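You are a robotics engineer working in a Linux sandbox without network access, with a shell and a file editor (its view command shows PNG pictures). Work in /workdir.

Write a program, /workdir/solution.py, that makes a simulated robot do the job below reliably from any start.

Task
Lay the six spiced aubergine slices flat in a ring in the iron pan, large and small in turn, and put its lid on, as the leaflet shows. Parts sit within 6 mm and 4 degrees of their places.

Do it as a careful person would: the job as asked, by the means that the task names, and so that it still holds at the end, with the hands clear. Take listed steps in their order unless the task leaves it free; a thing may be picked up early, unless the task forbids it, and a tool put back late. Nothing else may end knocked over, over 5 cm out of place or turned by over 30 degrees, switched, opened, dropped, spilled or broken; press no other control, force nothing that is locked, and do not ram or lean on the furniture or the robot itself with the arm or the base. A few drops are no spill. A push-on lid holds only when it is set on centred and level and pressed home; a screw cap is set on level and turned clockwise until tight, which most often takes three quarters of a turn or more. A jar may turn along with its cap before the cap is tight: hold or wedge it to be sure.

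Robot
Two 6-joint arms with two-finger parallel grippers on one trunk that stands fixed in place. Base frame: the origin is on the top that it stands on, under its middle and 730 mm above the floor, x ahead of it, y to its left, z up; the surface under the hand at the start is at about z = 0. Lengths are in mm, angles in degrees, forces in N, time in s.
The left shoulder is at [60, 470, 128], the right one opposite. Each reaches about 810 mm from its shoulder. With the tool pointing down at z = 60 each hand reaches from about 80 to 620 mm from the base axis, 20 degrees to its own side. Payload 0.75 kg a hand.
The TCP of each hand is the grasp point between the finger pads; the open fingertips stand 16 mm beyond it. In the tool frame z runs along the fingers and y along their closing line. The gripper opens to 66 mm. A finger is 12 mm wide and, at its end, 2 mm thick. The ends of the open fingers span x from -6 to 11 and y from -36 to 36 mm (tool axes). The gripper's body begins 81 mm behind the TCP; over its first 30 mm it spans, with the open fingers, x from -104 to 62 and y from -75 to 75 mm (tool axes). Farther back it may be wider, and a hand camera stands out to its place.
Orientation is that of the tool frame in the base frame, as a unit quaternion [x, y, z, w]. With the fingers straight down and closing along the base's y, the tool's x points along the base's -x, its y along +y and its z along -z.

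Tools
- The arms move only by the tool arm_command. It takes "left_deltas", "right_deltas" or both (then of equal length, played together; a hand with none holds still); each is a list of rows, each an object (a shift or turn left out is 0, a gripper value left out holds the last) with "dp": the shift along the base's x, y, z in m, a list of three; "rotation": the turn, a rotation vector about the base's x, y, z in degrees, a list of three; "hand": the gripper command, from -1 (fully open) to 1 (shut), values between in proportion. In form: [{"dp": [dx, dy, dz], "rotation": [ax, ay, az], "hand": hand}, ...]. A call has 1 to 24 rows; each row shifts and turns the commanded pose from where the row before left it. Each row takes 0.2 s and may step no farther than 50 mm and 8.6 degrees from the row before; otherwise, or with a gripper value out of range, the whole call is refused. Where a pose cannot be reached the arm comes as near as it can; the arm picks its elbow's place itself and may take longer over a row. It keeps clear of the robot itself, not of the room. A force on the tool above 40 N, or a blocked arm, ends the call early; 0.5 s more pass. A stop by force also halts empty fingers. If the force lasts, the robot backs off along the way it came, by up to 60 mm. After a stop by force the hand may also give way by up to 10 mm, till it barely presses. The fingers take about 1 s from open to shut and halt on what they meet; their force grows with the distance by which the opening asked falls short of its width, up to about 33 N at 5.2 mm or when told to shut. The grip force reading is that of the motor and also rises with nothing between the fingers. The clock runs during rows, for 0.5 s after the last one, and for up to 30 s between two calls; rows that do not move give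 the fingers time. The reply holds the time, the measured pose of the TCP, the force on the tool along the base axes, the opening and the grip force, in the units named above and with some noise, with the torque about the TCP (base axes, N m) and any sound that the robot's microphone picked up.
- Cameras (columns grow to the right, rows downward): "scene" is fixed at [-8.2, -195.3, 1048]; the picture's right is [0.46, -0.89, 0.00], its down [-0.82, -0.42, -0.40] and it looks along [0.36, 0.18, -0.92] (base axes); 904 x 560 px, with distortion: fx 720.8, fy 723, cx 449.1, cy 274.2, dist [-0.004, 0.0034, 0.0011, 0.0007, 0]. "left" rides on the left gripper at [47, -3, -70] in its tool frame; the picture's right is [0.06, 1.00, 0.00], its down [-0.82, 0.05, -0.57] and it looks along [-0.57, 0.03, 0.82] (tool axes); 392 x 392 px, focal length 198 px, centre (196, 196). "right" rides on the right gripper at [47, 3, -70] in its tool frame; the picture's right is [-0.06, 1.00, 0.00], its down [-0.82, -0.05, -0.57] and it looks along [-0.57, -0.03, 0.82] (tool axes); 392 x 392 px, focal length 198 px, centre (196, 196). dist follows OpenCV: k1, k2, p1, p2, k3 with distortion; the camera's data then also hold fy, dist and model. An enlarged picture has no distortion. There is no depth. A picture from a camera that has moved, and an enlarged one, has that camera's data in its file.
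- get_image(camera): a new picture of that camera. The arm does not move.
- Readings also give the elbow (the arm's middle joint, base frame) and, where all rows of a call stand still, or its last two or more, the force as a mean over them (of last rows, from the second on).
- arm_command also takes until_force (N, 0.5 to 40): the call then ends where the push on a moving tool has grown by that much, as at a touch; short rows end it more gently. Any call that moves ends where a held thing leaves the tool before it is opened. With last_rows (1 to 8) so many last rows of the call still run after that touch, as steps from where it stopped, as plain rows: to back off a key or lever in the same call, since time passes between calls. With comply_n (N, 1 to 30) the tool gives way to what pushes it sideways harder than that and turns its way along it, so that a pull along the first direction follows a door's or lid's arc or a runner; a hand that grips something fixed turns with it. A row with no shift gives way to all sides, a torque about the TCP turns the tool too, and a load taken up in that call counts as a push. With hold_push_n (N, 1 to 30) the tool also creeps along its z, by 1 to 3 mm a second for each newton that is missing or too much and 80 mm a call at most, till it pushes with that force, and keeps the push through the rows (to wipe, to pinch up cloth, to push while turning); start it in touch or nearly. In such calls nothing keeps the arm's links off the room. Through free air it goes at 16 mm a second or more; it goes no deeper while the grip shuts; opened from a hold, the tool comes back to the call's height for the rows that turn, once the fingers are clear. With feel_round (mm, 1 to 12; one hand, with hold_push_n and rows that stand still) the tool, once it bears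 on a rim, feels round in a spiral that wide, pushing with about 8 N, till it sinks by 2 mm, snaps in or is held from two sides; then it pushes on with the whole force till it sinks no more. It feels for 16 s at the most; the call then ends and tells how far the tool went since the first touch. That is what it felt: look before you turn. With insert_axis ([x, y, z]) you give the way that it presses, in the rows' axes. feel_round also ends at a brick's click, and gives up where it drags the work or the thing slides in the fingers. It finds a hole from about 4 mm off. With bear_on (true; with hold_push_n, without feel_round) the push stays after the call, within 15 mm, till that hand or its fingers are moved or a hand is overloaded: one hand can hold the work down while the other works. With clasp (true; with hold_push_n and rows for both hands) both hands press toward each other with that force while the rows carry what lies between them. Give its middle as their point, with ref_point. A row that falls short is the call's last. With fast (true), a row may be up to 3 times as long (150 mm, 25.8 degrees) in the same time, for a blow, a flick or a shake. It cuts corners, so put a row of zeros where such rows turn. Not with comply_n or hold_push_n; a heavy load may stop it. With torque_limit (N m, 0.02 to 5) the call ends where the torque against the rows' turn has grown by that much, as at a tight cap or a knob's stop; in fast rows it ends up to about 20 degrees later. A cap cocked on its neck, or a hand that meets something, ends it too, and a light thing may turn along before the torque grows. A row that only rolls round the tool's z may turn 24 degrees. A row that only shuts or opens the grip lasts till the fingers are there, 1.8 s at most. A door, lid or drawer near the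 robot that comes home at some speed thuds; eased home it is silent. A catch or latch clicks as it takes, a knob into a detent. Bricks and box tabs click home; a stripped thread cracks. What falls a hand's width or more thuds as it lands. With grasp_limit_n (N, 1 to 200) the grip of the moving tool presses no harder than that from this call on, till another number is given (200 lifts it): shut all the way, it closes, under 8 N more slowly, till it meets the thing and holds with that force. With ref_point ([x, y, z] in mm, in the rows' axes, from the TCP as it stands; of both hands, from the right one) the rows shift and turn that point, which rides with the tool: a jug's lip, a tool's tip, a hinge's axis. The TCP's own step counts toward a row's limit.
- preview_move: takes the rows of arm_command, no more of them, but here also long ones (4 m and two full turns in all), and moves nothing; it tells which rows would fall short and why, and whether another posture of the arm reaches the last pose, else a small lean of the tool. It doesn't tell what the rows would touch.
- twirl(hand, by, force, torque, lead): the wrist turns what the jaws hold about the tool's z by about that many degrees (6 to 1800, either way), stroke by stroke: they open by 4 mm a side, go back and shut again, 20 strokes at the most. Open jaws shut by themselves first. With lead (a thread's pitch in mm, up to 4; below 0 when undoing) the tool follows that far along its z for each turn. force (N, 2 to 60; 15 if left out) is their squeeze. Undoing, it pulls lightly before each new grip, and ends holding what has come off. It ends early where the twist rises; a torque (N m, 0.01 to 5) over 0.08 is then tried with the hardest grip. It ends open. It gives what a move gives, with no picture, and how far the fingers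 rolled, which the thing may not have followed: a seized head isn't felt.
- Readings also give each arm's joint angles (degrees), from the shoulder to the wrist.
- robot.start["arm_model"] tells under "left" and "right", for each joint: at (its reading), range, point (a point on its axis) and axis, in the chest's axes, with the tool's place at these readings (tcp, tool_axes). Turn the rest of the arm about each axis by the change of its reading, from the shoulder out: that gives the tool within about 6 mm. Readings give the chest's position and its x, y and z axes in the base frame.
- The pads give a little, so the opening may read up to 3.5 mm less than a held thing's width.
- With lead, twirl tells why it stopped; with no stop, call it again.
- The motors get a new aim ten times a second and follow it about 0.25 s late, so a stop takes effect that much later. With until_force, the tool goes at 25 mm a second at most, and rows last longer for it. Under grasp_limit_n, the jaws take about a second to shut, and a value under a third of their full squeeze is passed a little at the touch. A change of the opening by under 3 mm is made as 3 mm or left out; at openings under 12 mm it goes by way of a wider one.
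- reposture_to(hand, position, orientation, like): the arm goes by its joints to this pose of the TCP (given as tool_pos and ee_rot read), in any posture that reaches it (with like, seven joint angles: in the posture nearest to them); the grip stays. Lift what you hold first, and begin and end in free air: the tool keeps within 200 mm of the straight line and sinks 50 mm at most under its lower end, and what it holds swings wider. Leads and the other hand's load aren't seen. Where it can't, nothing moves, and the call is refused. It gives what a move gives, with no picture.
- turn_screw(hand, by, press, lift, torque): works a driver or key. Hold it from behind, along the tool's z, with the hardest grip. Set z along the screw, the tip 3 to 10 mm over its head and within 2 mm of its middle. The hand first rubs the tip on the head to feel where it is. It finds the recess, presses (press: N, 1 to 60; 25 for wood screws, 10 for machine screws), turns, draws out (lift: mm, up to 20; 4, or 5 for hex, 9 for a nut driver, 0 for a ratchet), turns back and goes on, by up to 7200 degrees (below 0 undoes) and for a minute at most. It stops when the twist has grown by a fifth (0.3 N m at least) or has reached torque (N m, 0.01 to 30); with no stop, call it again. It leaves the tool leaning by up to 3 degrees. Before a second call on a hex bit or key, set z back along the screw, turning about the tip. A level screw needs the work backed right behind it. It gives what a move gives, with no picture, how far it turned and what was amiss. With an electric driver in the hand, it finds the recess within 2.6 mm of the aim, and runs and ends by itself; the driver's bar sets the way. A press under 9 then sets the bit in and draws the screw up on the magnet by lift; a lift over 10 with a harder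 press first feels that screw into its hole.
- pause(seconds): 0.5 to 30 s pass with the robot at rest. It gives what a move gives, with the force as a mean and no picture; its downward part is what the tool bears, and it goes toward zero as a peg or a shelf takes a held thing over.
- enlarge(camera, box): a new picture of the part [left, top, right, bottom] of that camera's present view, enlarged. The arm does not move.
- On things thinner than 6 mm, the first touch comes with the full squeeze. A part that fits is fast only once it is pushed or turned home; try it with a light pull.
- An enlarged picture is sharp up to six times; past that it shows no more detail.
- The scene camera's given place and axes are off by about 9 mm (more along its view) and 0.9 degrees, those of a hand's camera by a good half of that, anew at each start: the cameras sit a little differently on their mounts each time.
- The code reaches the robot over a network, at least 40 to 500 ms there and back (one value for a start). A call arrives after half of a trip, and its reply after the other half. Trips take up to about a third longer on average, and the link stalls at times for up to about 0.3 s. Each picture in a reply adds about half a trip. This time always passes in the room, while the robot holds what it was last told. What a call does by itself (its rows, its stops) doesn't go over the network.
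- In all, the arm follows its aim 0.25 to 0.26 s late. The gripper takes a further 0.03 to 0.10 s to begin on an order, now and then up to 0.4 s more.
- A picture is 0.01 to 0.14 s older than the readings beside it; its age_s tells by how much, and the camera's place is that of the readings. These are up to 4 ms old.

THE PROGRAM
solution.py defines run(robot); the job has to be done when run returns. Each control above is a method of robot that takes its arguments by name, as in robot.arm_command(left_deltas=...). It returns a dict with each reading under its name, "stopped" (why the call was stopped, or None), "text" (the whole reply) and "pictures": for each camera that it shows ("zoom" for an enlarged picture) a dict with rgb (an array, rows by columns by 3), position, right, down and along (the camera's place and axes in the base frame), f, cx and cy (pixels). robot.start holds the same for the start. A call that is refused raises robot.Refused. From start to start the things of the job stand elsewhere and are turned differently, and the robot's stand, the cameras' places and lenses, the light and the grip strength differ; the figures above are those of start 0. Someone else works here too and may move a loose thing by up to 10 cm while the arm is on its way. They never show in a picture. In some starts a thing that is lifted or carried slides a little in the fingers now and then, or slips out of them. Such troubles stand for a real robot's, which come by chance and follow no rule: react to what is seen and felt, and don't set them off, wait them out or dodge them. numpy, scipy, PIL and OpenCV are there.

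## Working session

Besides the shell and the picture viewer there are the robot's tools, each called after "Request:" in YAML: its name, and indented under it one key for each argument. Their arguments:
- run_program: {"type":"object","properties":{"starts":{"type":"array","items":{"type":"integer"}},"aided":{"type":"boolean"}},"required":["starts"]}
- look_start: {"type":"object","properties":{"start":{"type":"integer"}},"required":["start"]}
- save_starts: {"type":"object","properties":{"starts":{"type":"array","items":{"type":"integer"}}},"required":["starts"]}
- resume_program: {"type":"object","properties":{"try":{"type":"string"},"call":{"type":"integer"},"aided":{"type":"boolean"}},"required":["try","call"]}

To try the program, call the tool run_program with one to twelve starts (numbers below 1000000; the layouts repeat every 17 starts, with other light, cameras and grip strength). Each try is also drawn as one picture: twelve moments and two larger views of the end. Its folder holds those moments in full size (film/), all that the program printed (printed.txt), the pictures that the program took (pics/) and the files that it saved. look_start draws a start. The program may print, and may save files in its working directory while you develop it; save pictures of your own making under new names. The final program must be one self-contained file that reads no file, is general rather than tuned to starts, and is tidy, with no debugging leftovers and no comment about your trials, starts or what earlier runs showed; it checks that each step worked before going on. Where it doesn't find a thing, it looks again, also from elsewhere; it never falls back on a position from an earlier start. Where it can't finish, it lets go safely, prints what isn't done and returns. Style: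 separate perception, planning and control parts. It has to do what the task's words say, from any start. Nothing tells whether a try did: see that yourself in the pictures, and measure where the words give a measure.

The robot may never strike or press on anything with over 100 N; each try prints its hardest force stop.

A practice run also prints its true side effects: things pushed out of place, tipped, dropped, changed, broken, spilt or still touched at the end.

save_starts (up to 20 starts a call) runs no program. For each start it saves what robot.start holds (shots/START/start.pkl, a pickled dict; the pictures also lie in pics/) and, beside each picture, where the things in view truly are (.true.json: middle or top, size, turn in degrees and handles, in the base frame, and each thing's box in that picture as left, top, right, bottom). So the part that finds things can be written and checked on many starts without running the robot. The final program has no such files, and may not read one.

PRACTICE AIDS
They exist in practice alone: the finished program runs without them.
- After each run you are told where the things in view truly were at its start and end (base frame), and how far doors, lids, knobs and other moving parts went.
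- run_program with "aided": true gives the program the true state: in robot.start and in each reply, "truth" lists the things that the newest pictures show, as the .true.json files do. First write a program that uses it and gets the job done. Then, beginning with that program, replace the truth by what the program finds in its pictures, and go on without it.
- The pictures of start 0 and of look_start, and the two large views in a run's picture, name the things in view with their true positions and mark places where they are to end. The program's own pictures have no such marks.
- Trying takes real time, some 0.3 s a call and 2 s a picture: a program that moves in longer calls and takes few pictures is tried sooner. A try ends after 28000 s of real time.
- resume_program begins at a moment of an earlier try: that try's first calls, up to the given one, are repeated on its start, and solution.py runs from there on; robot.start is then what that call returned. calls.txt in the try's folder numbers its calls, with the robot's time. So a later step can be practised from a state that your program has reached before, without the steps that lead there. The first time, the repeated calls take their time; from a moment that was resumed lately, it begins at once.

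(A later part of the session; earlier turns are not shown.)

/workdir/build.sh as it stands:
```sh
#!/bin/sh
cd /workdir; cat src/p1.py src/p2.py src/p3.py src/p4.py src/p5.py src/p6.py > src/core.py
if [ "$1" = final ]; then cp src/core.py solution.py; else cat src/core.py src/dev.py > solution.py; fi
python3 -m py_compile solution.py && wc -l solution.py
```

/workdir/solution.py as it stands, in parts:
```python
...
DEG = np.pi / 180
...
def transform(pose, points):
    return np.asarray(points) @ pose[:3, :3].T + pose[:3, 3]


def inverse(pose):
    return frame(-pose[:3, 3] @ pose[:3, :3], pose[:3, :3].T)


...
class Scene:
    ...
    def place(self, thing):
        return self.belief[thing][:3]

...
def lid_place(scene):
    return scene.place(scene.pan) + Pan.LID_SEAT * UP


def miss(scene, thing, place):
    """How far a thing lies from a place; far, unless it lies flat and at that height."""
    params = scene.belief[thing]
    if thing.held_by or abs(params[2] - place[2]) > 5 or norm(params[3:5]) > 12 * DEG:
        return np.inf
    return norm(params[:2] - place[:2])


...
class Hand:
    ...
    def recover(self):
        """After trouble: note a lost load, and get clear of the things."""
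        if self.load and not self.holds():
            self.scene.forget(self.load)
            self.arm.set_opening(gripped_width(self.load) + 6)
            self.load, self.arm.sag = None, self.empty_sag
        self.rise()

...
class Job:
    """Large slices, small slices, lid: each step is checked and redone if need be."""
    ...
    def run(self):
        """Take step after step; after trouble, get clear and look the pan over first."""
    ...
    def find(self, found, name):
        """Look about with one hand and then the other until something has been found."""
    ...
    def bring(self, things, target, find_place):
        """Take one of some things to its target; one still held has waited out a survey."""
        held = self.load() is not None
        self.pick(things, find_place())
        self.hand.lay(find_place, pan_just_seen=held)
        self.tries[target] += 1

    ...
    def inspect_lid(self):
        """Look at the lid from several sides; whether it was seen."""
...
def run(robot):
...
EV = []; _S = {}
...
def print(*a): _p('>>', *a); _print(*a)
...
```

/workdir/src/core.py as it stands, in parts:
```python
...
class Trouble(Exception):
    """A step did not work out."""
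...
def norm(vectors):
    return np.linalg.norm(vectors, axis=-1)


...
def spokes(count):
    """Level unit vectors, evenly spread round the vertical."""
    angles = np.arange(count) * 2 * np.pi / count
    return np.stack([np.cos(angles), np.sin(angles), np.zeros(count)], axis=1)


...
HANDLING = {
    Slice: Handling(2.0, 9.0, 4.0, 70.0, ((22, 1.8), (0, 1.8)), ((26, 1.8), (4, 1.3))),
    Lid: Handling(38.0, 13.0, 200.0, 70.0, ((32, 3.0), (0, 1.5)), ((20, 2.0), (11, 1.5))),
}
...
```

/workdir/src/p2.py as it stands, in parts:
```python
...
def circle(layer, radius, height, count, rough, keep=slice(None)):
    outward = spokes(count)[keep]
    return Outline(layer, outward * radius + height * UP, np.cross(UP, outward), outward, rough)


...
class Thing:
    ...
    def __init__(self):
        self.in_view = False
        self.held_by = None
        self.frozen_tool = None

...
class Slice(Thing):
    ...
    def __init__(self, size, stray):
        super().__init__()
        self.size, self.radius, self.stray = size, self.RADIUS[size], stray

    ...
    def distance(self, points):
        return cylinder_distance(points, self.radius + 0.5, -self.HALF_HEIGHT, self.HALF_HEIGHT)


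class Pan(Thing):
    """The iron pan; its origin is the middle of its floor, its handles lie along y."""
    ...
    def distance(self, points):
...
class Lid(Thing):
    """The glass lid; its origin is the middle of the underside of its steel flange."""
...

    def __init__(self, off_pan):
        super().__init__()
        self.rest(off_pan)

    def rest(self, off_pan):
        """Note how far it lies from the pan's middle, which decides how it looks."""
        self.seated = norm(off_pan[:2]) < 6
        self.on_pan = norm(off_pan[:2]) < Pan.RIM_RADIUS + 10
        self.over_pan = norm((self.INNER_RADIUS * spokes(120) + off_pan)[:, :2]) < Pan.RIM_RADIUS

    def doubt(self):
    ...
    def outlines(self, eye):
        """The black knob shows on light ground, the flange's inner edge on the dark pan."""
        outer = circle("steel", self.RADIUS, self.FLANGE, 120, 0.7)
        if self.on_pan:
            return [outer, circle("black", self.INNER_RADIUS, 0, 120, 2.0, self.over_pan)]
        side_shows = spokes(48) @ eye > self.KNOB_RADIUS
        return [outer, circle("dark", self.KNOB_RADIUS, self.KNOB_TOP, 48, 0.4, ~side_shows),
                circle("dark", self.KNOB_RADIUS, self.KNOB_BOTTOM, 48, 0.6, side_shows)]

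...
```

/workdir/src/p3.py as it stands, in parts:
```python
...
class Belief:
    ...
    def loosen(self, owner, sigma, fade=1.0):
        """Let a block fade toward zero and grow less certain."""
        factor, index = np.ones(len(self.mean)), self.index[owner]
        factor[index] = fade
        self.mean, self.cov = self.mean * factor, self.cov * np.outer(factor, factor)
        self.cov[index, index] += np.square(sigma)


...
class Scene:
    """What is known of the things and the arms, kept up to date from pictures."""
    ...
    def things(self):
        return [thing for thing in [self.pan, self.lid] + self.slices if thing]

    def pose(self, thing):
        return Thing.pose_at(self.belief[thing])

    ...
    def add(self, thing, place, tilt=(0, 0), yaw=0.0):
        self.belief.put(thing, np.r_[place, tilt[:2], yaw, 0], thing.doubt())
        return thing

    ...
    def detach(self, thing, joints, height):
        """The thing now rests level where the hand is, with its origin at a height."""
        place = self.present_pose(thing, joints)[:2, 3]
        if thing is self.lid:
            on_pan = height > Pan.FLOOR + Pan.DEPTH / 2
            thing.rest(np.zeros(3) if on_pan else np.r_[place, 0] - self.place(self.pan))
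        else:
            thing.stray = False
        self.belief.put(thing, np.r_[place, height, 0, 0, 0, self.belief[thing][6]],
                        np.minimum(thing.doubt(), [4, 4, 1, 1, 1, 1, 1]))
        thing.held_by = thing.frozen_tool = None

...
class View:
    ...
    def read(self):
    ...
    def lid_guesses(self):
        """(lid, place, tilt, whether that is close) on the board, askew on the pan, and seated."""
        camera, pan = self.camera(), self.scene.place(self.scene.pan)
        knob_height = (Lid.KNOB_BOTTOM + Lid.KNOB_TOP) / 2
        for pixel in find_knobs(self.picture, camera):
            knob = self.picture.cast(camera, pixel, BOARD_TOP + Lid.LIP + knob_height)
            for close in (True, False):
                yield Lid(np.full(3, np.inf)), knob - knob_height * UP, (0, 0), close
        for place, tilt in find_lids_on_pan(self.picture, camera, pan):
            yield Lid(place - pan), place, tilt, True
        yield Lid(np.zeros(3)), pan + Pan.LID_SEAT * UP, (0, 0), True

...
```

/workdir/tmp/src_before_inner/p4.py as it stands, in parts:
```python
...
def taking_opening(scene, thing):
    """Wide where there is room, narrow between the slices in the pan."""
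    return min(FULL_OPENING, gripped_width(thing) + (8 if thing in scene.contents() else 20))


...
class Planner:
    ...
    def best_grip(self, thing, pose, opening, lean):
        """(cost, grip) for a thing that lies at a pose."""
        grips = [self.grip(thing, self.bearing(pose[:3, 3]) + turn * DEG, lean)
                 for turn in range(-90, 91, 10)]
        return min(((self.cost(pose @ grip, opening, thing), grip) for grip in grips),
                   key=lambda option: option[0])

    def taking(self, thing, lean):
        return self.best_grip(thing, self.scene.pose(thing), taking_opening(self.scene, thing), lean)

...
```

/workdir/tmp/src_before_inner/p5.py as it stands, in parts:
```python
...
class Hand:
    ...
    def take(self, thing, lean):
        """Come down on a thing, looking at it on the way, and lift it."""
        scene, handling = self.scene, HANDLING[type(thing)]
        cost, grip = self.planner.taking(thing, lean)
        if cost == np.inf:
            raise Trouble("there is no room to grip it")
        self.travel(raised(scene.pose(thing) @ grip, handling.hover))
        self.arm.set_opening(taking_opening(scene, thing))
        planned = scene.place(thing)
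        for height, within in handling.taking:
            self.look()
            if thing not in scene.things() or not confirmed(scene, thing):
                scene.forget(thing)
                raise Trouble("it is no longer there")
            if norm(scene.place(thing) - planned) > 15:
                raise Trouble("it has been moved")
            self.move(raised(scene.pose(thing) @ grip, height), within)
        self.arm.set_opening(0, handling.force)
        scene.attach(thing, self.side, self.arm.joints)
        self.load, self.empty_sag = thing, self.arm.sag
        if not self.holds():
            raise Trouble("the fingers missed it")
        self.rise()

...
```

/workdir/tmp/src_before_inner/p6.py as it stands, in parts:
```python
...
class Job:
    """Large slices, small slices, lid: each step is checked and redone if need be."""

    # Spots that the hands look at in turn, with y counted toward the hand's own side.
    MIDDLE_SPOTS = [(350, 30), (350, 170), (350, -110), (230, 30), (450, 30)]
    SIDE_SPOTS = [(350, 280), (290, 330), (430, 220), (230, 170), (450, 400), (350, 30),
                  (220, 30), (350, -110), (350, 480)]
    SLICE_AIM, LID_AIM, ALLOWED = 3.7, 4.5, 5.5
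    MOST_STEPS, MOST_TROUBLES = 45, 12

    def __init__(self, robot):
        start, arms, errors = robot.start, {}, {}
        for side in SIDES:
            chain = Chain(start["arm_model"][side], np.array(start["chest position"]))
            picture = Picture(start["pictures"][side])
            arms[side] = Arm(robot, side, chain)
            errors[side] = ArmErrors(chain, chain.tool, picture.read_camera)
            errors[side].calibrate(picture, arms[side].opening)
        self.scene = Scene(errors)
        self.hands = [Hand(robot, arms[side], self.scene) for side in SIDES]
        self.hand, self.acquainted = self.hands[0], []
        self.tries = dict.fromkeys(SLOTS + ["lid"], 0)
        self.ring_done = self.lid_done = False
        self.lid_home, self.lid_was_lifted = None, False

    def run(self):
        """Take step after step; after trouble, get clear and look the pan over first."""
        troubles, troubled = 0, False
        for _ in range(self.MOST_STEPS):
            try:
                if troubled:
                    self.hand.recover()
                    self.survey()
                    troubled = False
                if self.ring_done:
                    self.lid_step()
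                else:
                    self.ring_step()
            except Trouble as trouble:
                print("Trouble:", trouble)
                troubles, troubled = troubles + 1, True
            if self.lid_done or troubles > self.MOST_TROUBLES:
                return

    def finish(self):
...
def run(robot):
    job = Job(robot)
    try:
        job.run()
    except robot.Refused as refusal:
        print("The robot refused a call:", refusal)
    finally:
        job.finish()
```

```bash
cd /workdir; cat > src/lab2.py <<'P'

# DEV ONLY: lid check lab
def _lab(robot):
    job = Job(robot); sc = job.scene; rng = np.random.default_rng(int(abs(robot.start['right_tool_pos'][0]) * 10 + abs(robot.start['left_tool_pos'][1]) * 1000))
    job.run()
    for d in rng.permutation([4, 5, 6, 7, 8, 9, 10, 12]):
        try:
            a = rng.uniform(0, 2 * np.pi); off = d * np.array([np.cos(a), np.sin(a), 0])
            job.find(lambda: sc.lid, 'lid')
            job.bring([sc.lid], 'lid', lambda: lid_place(sc) + off)
            n0 = sum(e[0] == 'observe' for e in EV)
            seen = job.inspect_lid()
            tl = next(t for t in _S['truth'] if 'lid' in t['name']); tp = next(t for t in _S['truth'] if 'iron pan' in t['name'])
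            o = np.array(tl['centre']) - tp['centre'] - [0, 0, 50]
            print('LAY', off[:2], 'pic', n0, 'true', o, tl.get('tilt'), 'est', seen, sc.lid.seated, sc.place(sc.lid) - lid_place(sc), 'miss %.1f' % miss(sc, sc.lid, lid_place(sc)))
        except Trouble as t:
            print('T', t); job.hand.recover()
_run = _lab
P
./build.sh; cat src/lab2.py >> solution.py
```

```text
1857 solution.py
```

Request:
run_program:
  starts: [350,351,352,353]
  aided: true

```text
start 350: the program ran to its end; ended at 621 s after 377 calls; force stops 0; side effects: none; picture: runs/027_start350/film.png
truly, at the start (base frame, mm): iron pan middle [356.0, 50.0, 37.0], turned -90.0 degrees; large spiced slice middle [263.0, 347.0, 25.0], turned -90.0 degrees; small spiced slice middle [263.0, 263.0, 25.0], turned -20.0 degrees; large spiced slice middle [351.0, 263.0, 25.0], turned 50.0 degrees; small spiced slice middle [439.0, 347.0, 25.0], turned 120.0 degrees; large spiced slice middle [439.0, 263.0, 25.0], turned -170.0 degrees; small spiced slice middle [351.0, 347.0, 25.0], turned -100.0 degrees; domed pan lid middle [336.0, -278.0, 43.0], turned -21.0 degrees; slice tray middle [351.0, 305.0, 18.0], turned -90.0 degrees; red towel middle [271.0, 528.0, 25.0], its own corners [[364.0, 456.0, 1.0], [257.0, 548.0, 1.0], [221.0, 462.0, 1.0], [352.0, 572.0, 1.0]], 21% lying open; white styling board middle [351.0, 30.0, 6.0], turned -90.0 degrees
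truly, at the end (base frame, mm): iron pan middle [356.0, 50.0, 37.0], turned -90.0 degrees; large spiced slice middle [302.0, 83.0, 25.0], turned -117.0 degrees; small spiced slice middle [301.0, 18.0, 25.0], turned -32.0 degrees; large spiced slice middle [358.0, -15.0, 25.0], turned 16.0 degrees; small spiced slice middle [355.0, 114.0, 25.0], turned 103.0 degrees; large spiced slice middle [411.0, 83.0, 25.0], turned -179.0 degrees; small spiced slice middle [413.0, 18.0, 25.0], turned -179.0 degrees; domed pan lid middle [350.0, 57.0, 90.0], turned -22.0 degrees; white styling board middle [351.0, 30.0, 6.0], turned -90.0 degrees; slice tray middle [351.0, 305.0, 18.0], turned -90.0 degrees; red towel middle [271.0, 528.0, 25.0], its own corners [[364.0, 456.0, 1.0], [257.0, 548.0, 1.0], [221.0, 462.0, 1.0], [352.0, 572.0, 1.0]], 21% lying open; pan leaflet middle [646.0, 30.0, 133.0], turned -90.0 degrees
LAY [-2.1  3.4] pic 52 true [-1.  3.  0.] 0 est True True [-1.1  3.2 -0.1] miss 3.4
LAY [ 2.2 -5.6] pic 58 true [ 2. -6.  3.] 2 est True True [ 2.5 -6.   0.4] miss 6.5
LAY [12.  -0.1] pic 64 true [11.  2.  3.] 3 est True True [12.4  1.3 -0.3] miss 12.5
LAY [ 7.3 -6.8] pic 70 true [ 4. -5.  3.] 2 est True True [ 5.3 -4.9  0.3] miss 7.2
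LAY [-3.7 -3.3] pic 76 true [-2. -3.  0.] 0 est True True [-2.2 -2.4 -0.1] miss 3.3
LAY [-3.8 -7. ] pic 82 true [-3. -7.  3.] 2 est True True [-3.9 -8.1  0.3] miss 9.0
LAY [4.7 5.1] pic 88 true [5. 7. 3.] 2 est True False [5.4 8.  3.1] miss 9.7
LAY [-6.9  5.8] pic 94 true [-6.  7.  3.] 2 est True False [-6.1  8.2  4. ] miss 10.2
TRUE [2.2 1.1 1.7 1.6 1.  0.4] (array([-6.,  7.,  3.]), 2)
takes 15 warn 0   EST [2.4, 2.4, 2.5, 2.6, 1.9, 0.8] pan [357.5  50.2 -89.7] lid [-7.6  7.4  0. ] [0. 0.]

start 351: the program ran to its end; ended at 599 s after 371 calls; force stops 0; side effects: none; picture: runs/027_start351/film.png
truly, at the start (base frame, mm): iron pan middle [358.0, -7.0, 37.0], turned -94.0 degrees; large spiced slice middle [249.0, 319.0, 25.0], turned -90.0 degrees; small spiced slice middle [249.0, 235.0, 25.0], turned -20.0 degrees; large spiced slice middle [337.0, 235.0, 25.0], turned 50.0 degrees; small spiced slice middle [425.0, 319.0, 25.0], turned 120.0 degrees; large spiced slice middle [425.0, 235.0, 25.0], turned -170.0 degrees; small spiced slice middle [337.0, 319.0, 25.0], turned -100.0 degrees; domed pan lid middle [293.0, -347.0, 43.0], turned 75.0 degrees; slice tray middle [337.0, 277.0, 18.0], turned -90.0 degrees; red towel middle [271.0, 478.0, 25.0], its own corners [[364.0, 406.0, 1.0], [257.0, 498.0, 1.0], [221.0, 412.0, 1.0], [352.0, 522.0, 1.0]], 21% lying open; white styling board middle [336.0, 2.0, 6.0], turned -90.0 degrees
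truly, at the end (base frame, mm): iron pan middle [358.0, -7.0, 37.0], turned -94.0 degrees; large spiced slice middle [307.0, 30.0, 25.0], turned -112.0 degrees; small spiced slice middle [362.0, 57.0, 25.0], turned 22.0 degrees; large spiced slice middle [354.0, -71.0, 25.0], turned 27.0 degrees; small spiced slice middle [413.0, -43.0, 25.0], turned 42.0 degrees; large spiced slice middle [415.0, 22.0, 25.0], turned -148.0 degrees; small spiced slice middle [300.0, -36.0, 25.0], turned -134.0 degrees; domed pan lid middle [365.0, -10.0, 90.0], turned 87.0 degrees; white styling board middle [336.0, 2.0, 6.0], turned -90.0 degrees; red towel middle [271.0, 478.0, 25.0], its own corners [[364.0, 406.0, 1.0], [257.0, 498.0, 1.0], [221.0, 412.0, 1.0], [352.0, 522.0, 1.0]], 21% lying open; slice tray middle [337.0, 277.0, 18.0], turned -90.0 degrees; pan leaflet middle [646.0, -20.0, 133.0], turned -90.0 degrees
LAY [6.3 3.1] pic 52 true [7. 2. 3.] 2 est True True [8.7 2.8 0.8] miss 9.1
LAY [9.9 1.1] pic 58 true [8. 0. 3.] 2 est True True [ 9.9 -0.3  0.5] miss 9.9
LAY [-11.7   2.8] pic 64 true [-13.   4.   3.] 3 est True True [-16.5   5.7   0.5] miss 17.5
LAY [ 4.  -6.9] pic 70 true [ 8. -7.  3.] 3 est True True [ 9.3 -7.5  0.6] miss 12.0
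LAY [ 5.  -0.5] pic 76 true [2. 3. 0.] 0 est True True [ 2.2  3.3 -0.2] miss 3.9
LAY [2.9 5.2] pic 82 true [2. 3. 0.] 0 est True True [ 1.9  3.9 -0.2] miss 4.3
LAY [-0.5 -4. ] pic 88 true [ 0. -4.  0.] 0 est True True [-0.3 -3.3 -0.1] miss 3.3
LAY [ 7.8 -4.5] pic 94 true [ 7. -3.  3.] 2 est True True [ 9.3 -3.4  0.4] miss 9.9
TRUE [0.5 1.1 2.4 2.  0.5 1.1] (array([ 7., -3.,  3.]), 2)
takes 15 warn 0   EST [0.5, 1.9, 2.5, 2.5, 0.9, 1.0] pan [361.5  -5.1 -94. ] lid [ 8.3 -2.2  0. ] [0. 0.]

start 352: the program ran to its end; ended at 627 s after 363 calls; force stops 0; side effects: none; picture: runs/027_start352/film.png
truly, at the start (base frame, mm): iron pan middle [340.0, 24.0, 37.0], turned -89.0 degrees; large spiced slice middle [243.0, 319.0, 25.0], turned -89.0 degrees; small spiced slice middle [244.0, 235.0, 25.0], turned -19.0 degrees; large spiced slice middle [332.0, 237.0, 25.0], turned 51.0 degrees; small spiced slice middle [419.0, 322.0, 25.0], turned 121.0 degrees; large spiced slice middle [420.0, 238.0, 25.0], turned -169.0 degrees; small spiced slice middle [331.0, 320.0, 25.0], turned -99.0 degrees; domed pan lid middle [255.0, -271.0, 43.0], turned 95.0 degrees; red towel middle [271.0, 478.0, 25.0], its own corners [[364.0, 406.0, 1.0], [257.0, 498.0, 1.0], [221.0, 412.0, 1.0], [352.0, 522.0, 1.0]], 21% lying open; slice tray middle [332.0, 279.0, 18.0], turned -89.0 degrees
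truly, at the end (base frame, mm): iron pan middle [340.0, 24.0, 37.0], turned -89.0 degrees; large spiced slice middle [395.0, 57.0, 25.0], turned -166.0 degrees; small spiced slice middle [395.0, -9.0, 25.0], turned -64.0 degrees; large spiced slice middle [338.0, -41.0, 25.0], turned 25.0 degrees; small spiced slice middle [336.0, 89.0, 25.0], turned 118.0 degrees; large spiced slice middle [284.0, 55.0, 25.0], turned -168.0 degrees; small spiced slice middle [285.0, -10.0, 25.0], turned -129.0 degrees; domed pan lid middle [333.0, 28.0, 90.0], turned 94.0 degrees; white styling board middle [335.0, 4.0, 6.0], turned -89.0 degrees; red towel middle [271.0, 478.0, 25.0], its own corners [[364.0, 406.0, 1.0], [257.0, 498.0, 1.0], [221.0, 412.0, 1.0], [352.0, 522.0, 1.0]], 21% lying open; slice tray middle [332.0, 279.0, 18.0], turned -89.0 degrees; pan leaflet middle [646.0, -20.0, 133.0], turned -90.0 degrees
LAY [-1.1 -4.9] pic 52 true [ 0. -4.  0.] 0 est True True [ 0.6 -3.  -0.1] miss 3.1
LAY [-6.7 -2. ] pic 58 true [-7. -2.  3.] 2 est True True [-9.1 -2.1  0.2] miss 9.4
LAY [3.2 9.5] pic 64 true [ 6. 11.  3.] 3 est True True [ 6.6 13.3  0. ] miss 14.8
LAY [-11.4  -3.6] pic 70 true [-11.  -6.   3.] 3 est True True [-14.5  -5.8   0.5] miss 15.6
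LAY [ 6.6 -6.2] pic 76 true [ 8. -4.  3.] 2 est True True [ 8.3 -3.2  0.6] miss 8.9
LAY [-0.4 -4. ] pic 82 true [-1. -4.  0.] 0 est True True [-0.4 -3.1 -0.2] miss 3.1
T it is no longer there
LAY [-6.9  4. ] pic 90 true [-7.  4.  3.] 2 est True True [-8.8  4.8  0.3] miss 10.1
TRUE [3.3 0.1 0.  2.2 3.1 1. ] (array([-7.,  4.,  3.]), 2)
takes 15 warn 0   EST [2.6, 2.2, 1.3, 0.8, 3.9, 0.5] pan [345.9  22.3 -89.5] lid [-6.7  5.4  0. ] [0. 0.]

start 353: the program ran to its end; ended at 650 s after 385 calls; force stops 0; side effects: none; picture: runs/027_start353/film.png
truly, at the start (base frame, mm): iron pan middle [345.0, -7.0, 37.0], turned 177.0 degrees; large spiced slice middle [246.0, 307.0, 25.0], turned -91.0 degrees; small spiced slice middle [245.0, 223.0, 25.0], turned -21.0 degrees; large spiced slice middle [333.0, 222.0, 25.0], turned 49.0 degrees; small spiced slice middle [422.0, 304.0, 25.0], turned 119.0 degrees; large spiced slice middle [420.0, 220.0, 25.0], turned -171.0 degrees; small spiced slice middle [334.0, 306.0, 25.0], turned -101.0 degrees; domed pan lid middle [365.0, -326.0, 43.0], turned 85.0 degrees; red towel middle [271.0, 478.0, 25.0], its own corners [[364.0, 406.0, 1.0], [257.0, 498.0, 1.0], [221.0, 412.0, 1.0], [352.0, 522.0, 1.0]], 21% lying open; slice tray middle [333.0, 264.0, 18.0], turned -91.0 degrees
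truly, at the end (base frame, mm): iron pan middle [345.0, -7.0, 37.0], turned 177.0 degrees; large spiced slice middle [380.0, 49.0, 25.0], turned -133.0 degrees; small spiced slice middle [311.0, -60.0, 25.0], turned -23.0 degrees; large spiced slice middle [375.0, -62.0, 25.0], turned 36.0 degrees; small spiced slice middle [410.0, -10.0, 25.0], turned 80.0 degrees; large spiced slice middle [281.0, -1.0, 25.0], turned 163.0 degrees; small spiced slice middle [316.0, 51.0, 25.0], turned -59.0 degrees; domed pan lid middle [350.0, -16.0, 90.0], turned 74.0 degrees; white styling board middle [328.0, -11.0, 6.0], turned -91.0 degrees; red towel middle [271.0, 478.0, 25.0], its own corners [[364.0, 406.0, 1.0], [257.0, 498.0, 1.0], [221.0, 412.0, 1.0], [352.0, 522.0, 1.0]], 21% lying open; slice tray middle [333.0, 264.0, 18.0], turned -91.0 degrees; pan leaflet middle [646.0, -20.0, 133.0], turned -90.0 degrees
LAY [-9.2  7.7] pic 52 true [-8.  9.  3.] 3 est True True [-11.1  11.8   0.5] miss 16.2
LAY [-1.9  6.7] pic 58 true [0. 4. 0.] 0 est True True [ 0.1  3.9 -0.1] miss 3.9
LAY [ 7.6 -6.5] pic 64 true [ 6. -5.  3.] 2 est True True [ 7.3 -6.9  0.5] miss 10.1
LAY [-0.1 -5. ] pic 70 true [-1. -3.  0.] 0 est True True [-1.5 -2.3 -0.1] miss 2.8
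LAY [-3.  -7.4] pic 76 true [-4. -6.  3.] 2 est True True [-4.8 -7.4  0.3] miss 8.9
LAY [ 3.8 -1.2] pic 82 true [ 3. -1.  0.] 0 est True True [ 3.3  0.1 -0.1] miss 3.3
LAY [-5.9 -1.2] pic 88 true [-5. -2.  3.] 2 est True True [-7.5 -1.5  0.3] miss 7.7
LAY [ 0.4 -9. ] pic 94 true [ 5. -9.  3.] 3 est True True [  5.5 -11.1   0.5] miss 12.4
TRUE [2.7 2.2 2.3 1.1 1.1 1. ] (array([ 5., -9.,  3.]), 3)
takes 15 warn 0   EST [2.0, 1.1, 2.4, 0.1, 1.5, 1.6] pan [ 349.7    0.8 -181.6] lid [  3.4 -10.5   0. ] [0. 0.]
```

```bash
cd /workdir; python3 - <<'P'
def sub(f,*pairs):
    s=open(f).read()
    for a,b in pairs:
        assert s.count(a)==1,(f,a)
        s=s.replace(a,b)
    open(f,'w').write(s)
sub('src/p2.py',("""    def __init__(self, off_pan):
        super().__init__()
        self.rest(off_pan)

    def rest(self, off_pan):
        \"\"\"Note how far it lies from the pan's middle, which decides how it looks.\"\"\"
        self.seated = norm(off_pan[:2]) < 6
        self.on_pan = norm(off_pan[:2]) < Pan.RIM_RADIUS + 10
        self.over_pan = norm((self.INNER_RADIUS * spokes(120) + off_pan)[:, :2]) < Pan.RIM_RADIUS
""","""    def __init__(self, off_pan=None):
        super().__init__()
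        self.rest(off_pan)

    def rest(self, off_pan):
        \"\"\"Note its offset from the pan's middle, which is None if it lies on the board.\"\"\"
        apart = np.inf if off_pan is None else norm(off_pan[:2])
        self.off_pan, self.seated, self.on_pan = off_pan, apart < 6, apart < Pan.RIM_RADIUS + 10
"""),
("""            return [outer, circle("black", self.INNER_RADIUS, 0, 120, 2.0, self.over_pan)]
""","""            over_pan = norm((self.INNER_RADIUS * spokes(120) + self.off_pan)[:, :2]) < Pan.RIM_RADIUS
            return [outer, circle("black", self.INNER_RADIUS, 0, 120, 2.0, over_pan)]
"""))
sub('src/p3.py',("""            on_pan = height > Pan.FLOOR + Pan.DEPTH / 2
            thing.rest(np.zeros(3) if on_pan else np.r_[place, 0] - self.place(self.pan))
""","""            thing.rest(np.zeros(3) if height > Pan.FLOOR + Pan.DEPTH / 2 else None)
"""),("Lid(np.full(3, np.inf))","Lid()"))
sub('src/p5.py',("""        scene, handling = self.scene, HANDLING[type(thing)]
        cost, grip""","""        scene, handling = self.scene, HANDLING[type(thing)]
        if thing not in scene.things():
            raise Trouble("it is no longer there")
        cost, grip"""))
sub('src/p6.py',("3.7, 4.5, 5.5","3.7, 5.0, 5.5"),
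("""        self.scene = Scene(errors)
""","""        self.scene, self.setbacks = Scene(errors), (Trouble, robot.Refused)
"""),
("""            except Trouble as trouble:
                print("Trouble:", trouble)""","""            except self.setbacks as trouble:
                print("Trouble:", trouble)"""),
("""                except Trouble as trouble:
                    print("While""","""                except self.setbacks as trouble:
                    print("While"""),
("""    except robot.Refused as refusal:
        print("The robot refused a call:", refusal)
    finally:
        job.finish()
""","""    except Exception as error:
        print("The job is given up:", repr(error))
    job.finish()
"""))
P
./build.sh final; awk 'length>100{print FILENAME":"FNR": "length": "$0}' src/p?.py
```

```text
1784 solution.py
src/p2.py:169: 101:             over_pan = norm((self.INNER_RADIUS * spokes(120) + self.off_pan)[:, :2]) < Pan.RIM_RADIUS
src/p2.py:297: 102:         if self.seen < self.GLIMPSE and (self.params - guess) @ stiffness @ (self.params - guess) > 9:
src/p3.py:140: 103:                 least = np.minimum(least, thing.distance(transform(inverse(self.pose(thing)), points)))
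src/p3.py:200: 104:         self.belief.loosen(side, errors.DRIFT * np.sqrt(1 - fade ** 2), np.where(errors.DRIFT, fade, 1))
src/p4.py:154: 101:         return self.best_grip(thing, self.scene.pose(thing), taking_opening(self.scene, thing), lean)
src/p4.py:164: 102:             options += [(laying + self.taking(thing, lean)[0] + (lean / (15 * DEG)) ** 2, thing, lean)
```

```bash
cd /workdir; python3 - <<'P'
def sub(f,*pairs):
    s=open(f).read()
    for a,b in pairs:
        assert s.count(a)==1,(f,a)
        s=s.replace(a,b)
    open(f,'w').write(s)
sub('src/p2.py',("""            over_pan = norm((self.INNER_RADIUS * spokes(120) + self.off_pan)[:, :2]) < Pan.RIM_RADIUS
""","""            inner = self.INNER_RADIUS * spokes(120) + self.off_pan
            over_pan = norm(inner[:, :2]) < Pan.RIM_RADIUS
"""),("""        if self.seen < self.GLIMPSE and (self.params - guess) @ stiffness @ (self.params - guess) > 9:
""","""        change = self.params - guess
        if self.seen < self.GLIMPSE and change @ stiffness @ change > 9:
"""))
sub('src/p3.py',("""                least = np.minimum(least, thing.distance(transform(inverse(self.pose(thing)), points)))
""","""                local = transform(inverse(self.pose(thing)), points)
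                least = np.minimum(least, thing.distance(local))
"""),("""        self.belief.loosen(side, errors.DRIFT * np.sqrt(1 - fade ** 2), np.where(errors.DRIFT, fade, 1))
""","""        drift = errors.DRIFT * np.sqrt(1 - fade ** 2)
        self.belief.loosen(side, drift, np.where(errors.DRIFT, fade, 1))
"""))
sub('src/p4.py',("""        return self.best_grip(thing, self.scene.pose(thing), taking_opening(self.scene, thing), lean)
""","""        opening = taking_opening(self.scene, thing)
        return self.best_grip(thing, self.scene.pose(thing), opening, lean)
"""),("""            options += [(laying + self.taking(thing, lean)[0] + (lean / (15 * DEG)) ** 2, thing, lean)
                        for thing in things if laying < np.inf]
""","""            if laying < np.inf:
                cost = laying + (lean / (15 * DEG)) ** 2
                options += [(cost + self.taking(thing, lean)[0], thing, lean) for thing in things]
"""))
P
./build.sh final; awk 'length>100' solution.py; python3 - <<'P'
import ast,re
src=open('/workdir/solution.py').read(); t=ast.parse(src)
names=set()
for n in ast.walk(t):
    if isinstance(n,(ast.FunctionDef,ast.ClassDef)): names.add(n.name)
    if isinstance(n,ast.Name) and isinstance(n.ctx,ast.Store): names.add(n.id)
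    if isinstance(n,ast.Attribute) and isinstance(n.ctx,ast.Store): names.add(n.attr)
print([n for n in names if len(re.findall(r'\b'+n+r'\b',src))<2])
P
grep -n -E "truth|open\(|pickle|DEV|start [0-9]" solution.py
```

```text
1790 solution.py
['LOAD', 'params_at', '__getitem__']
```

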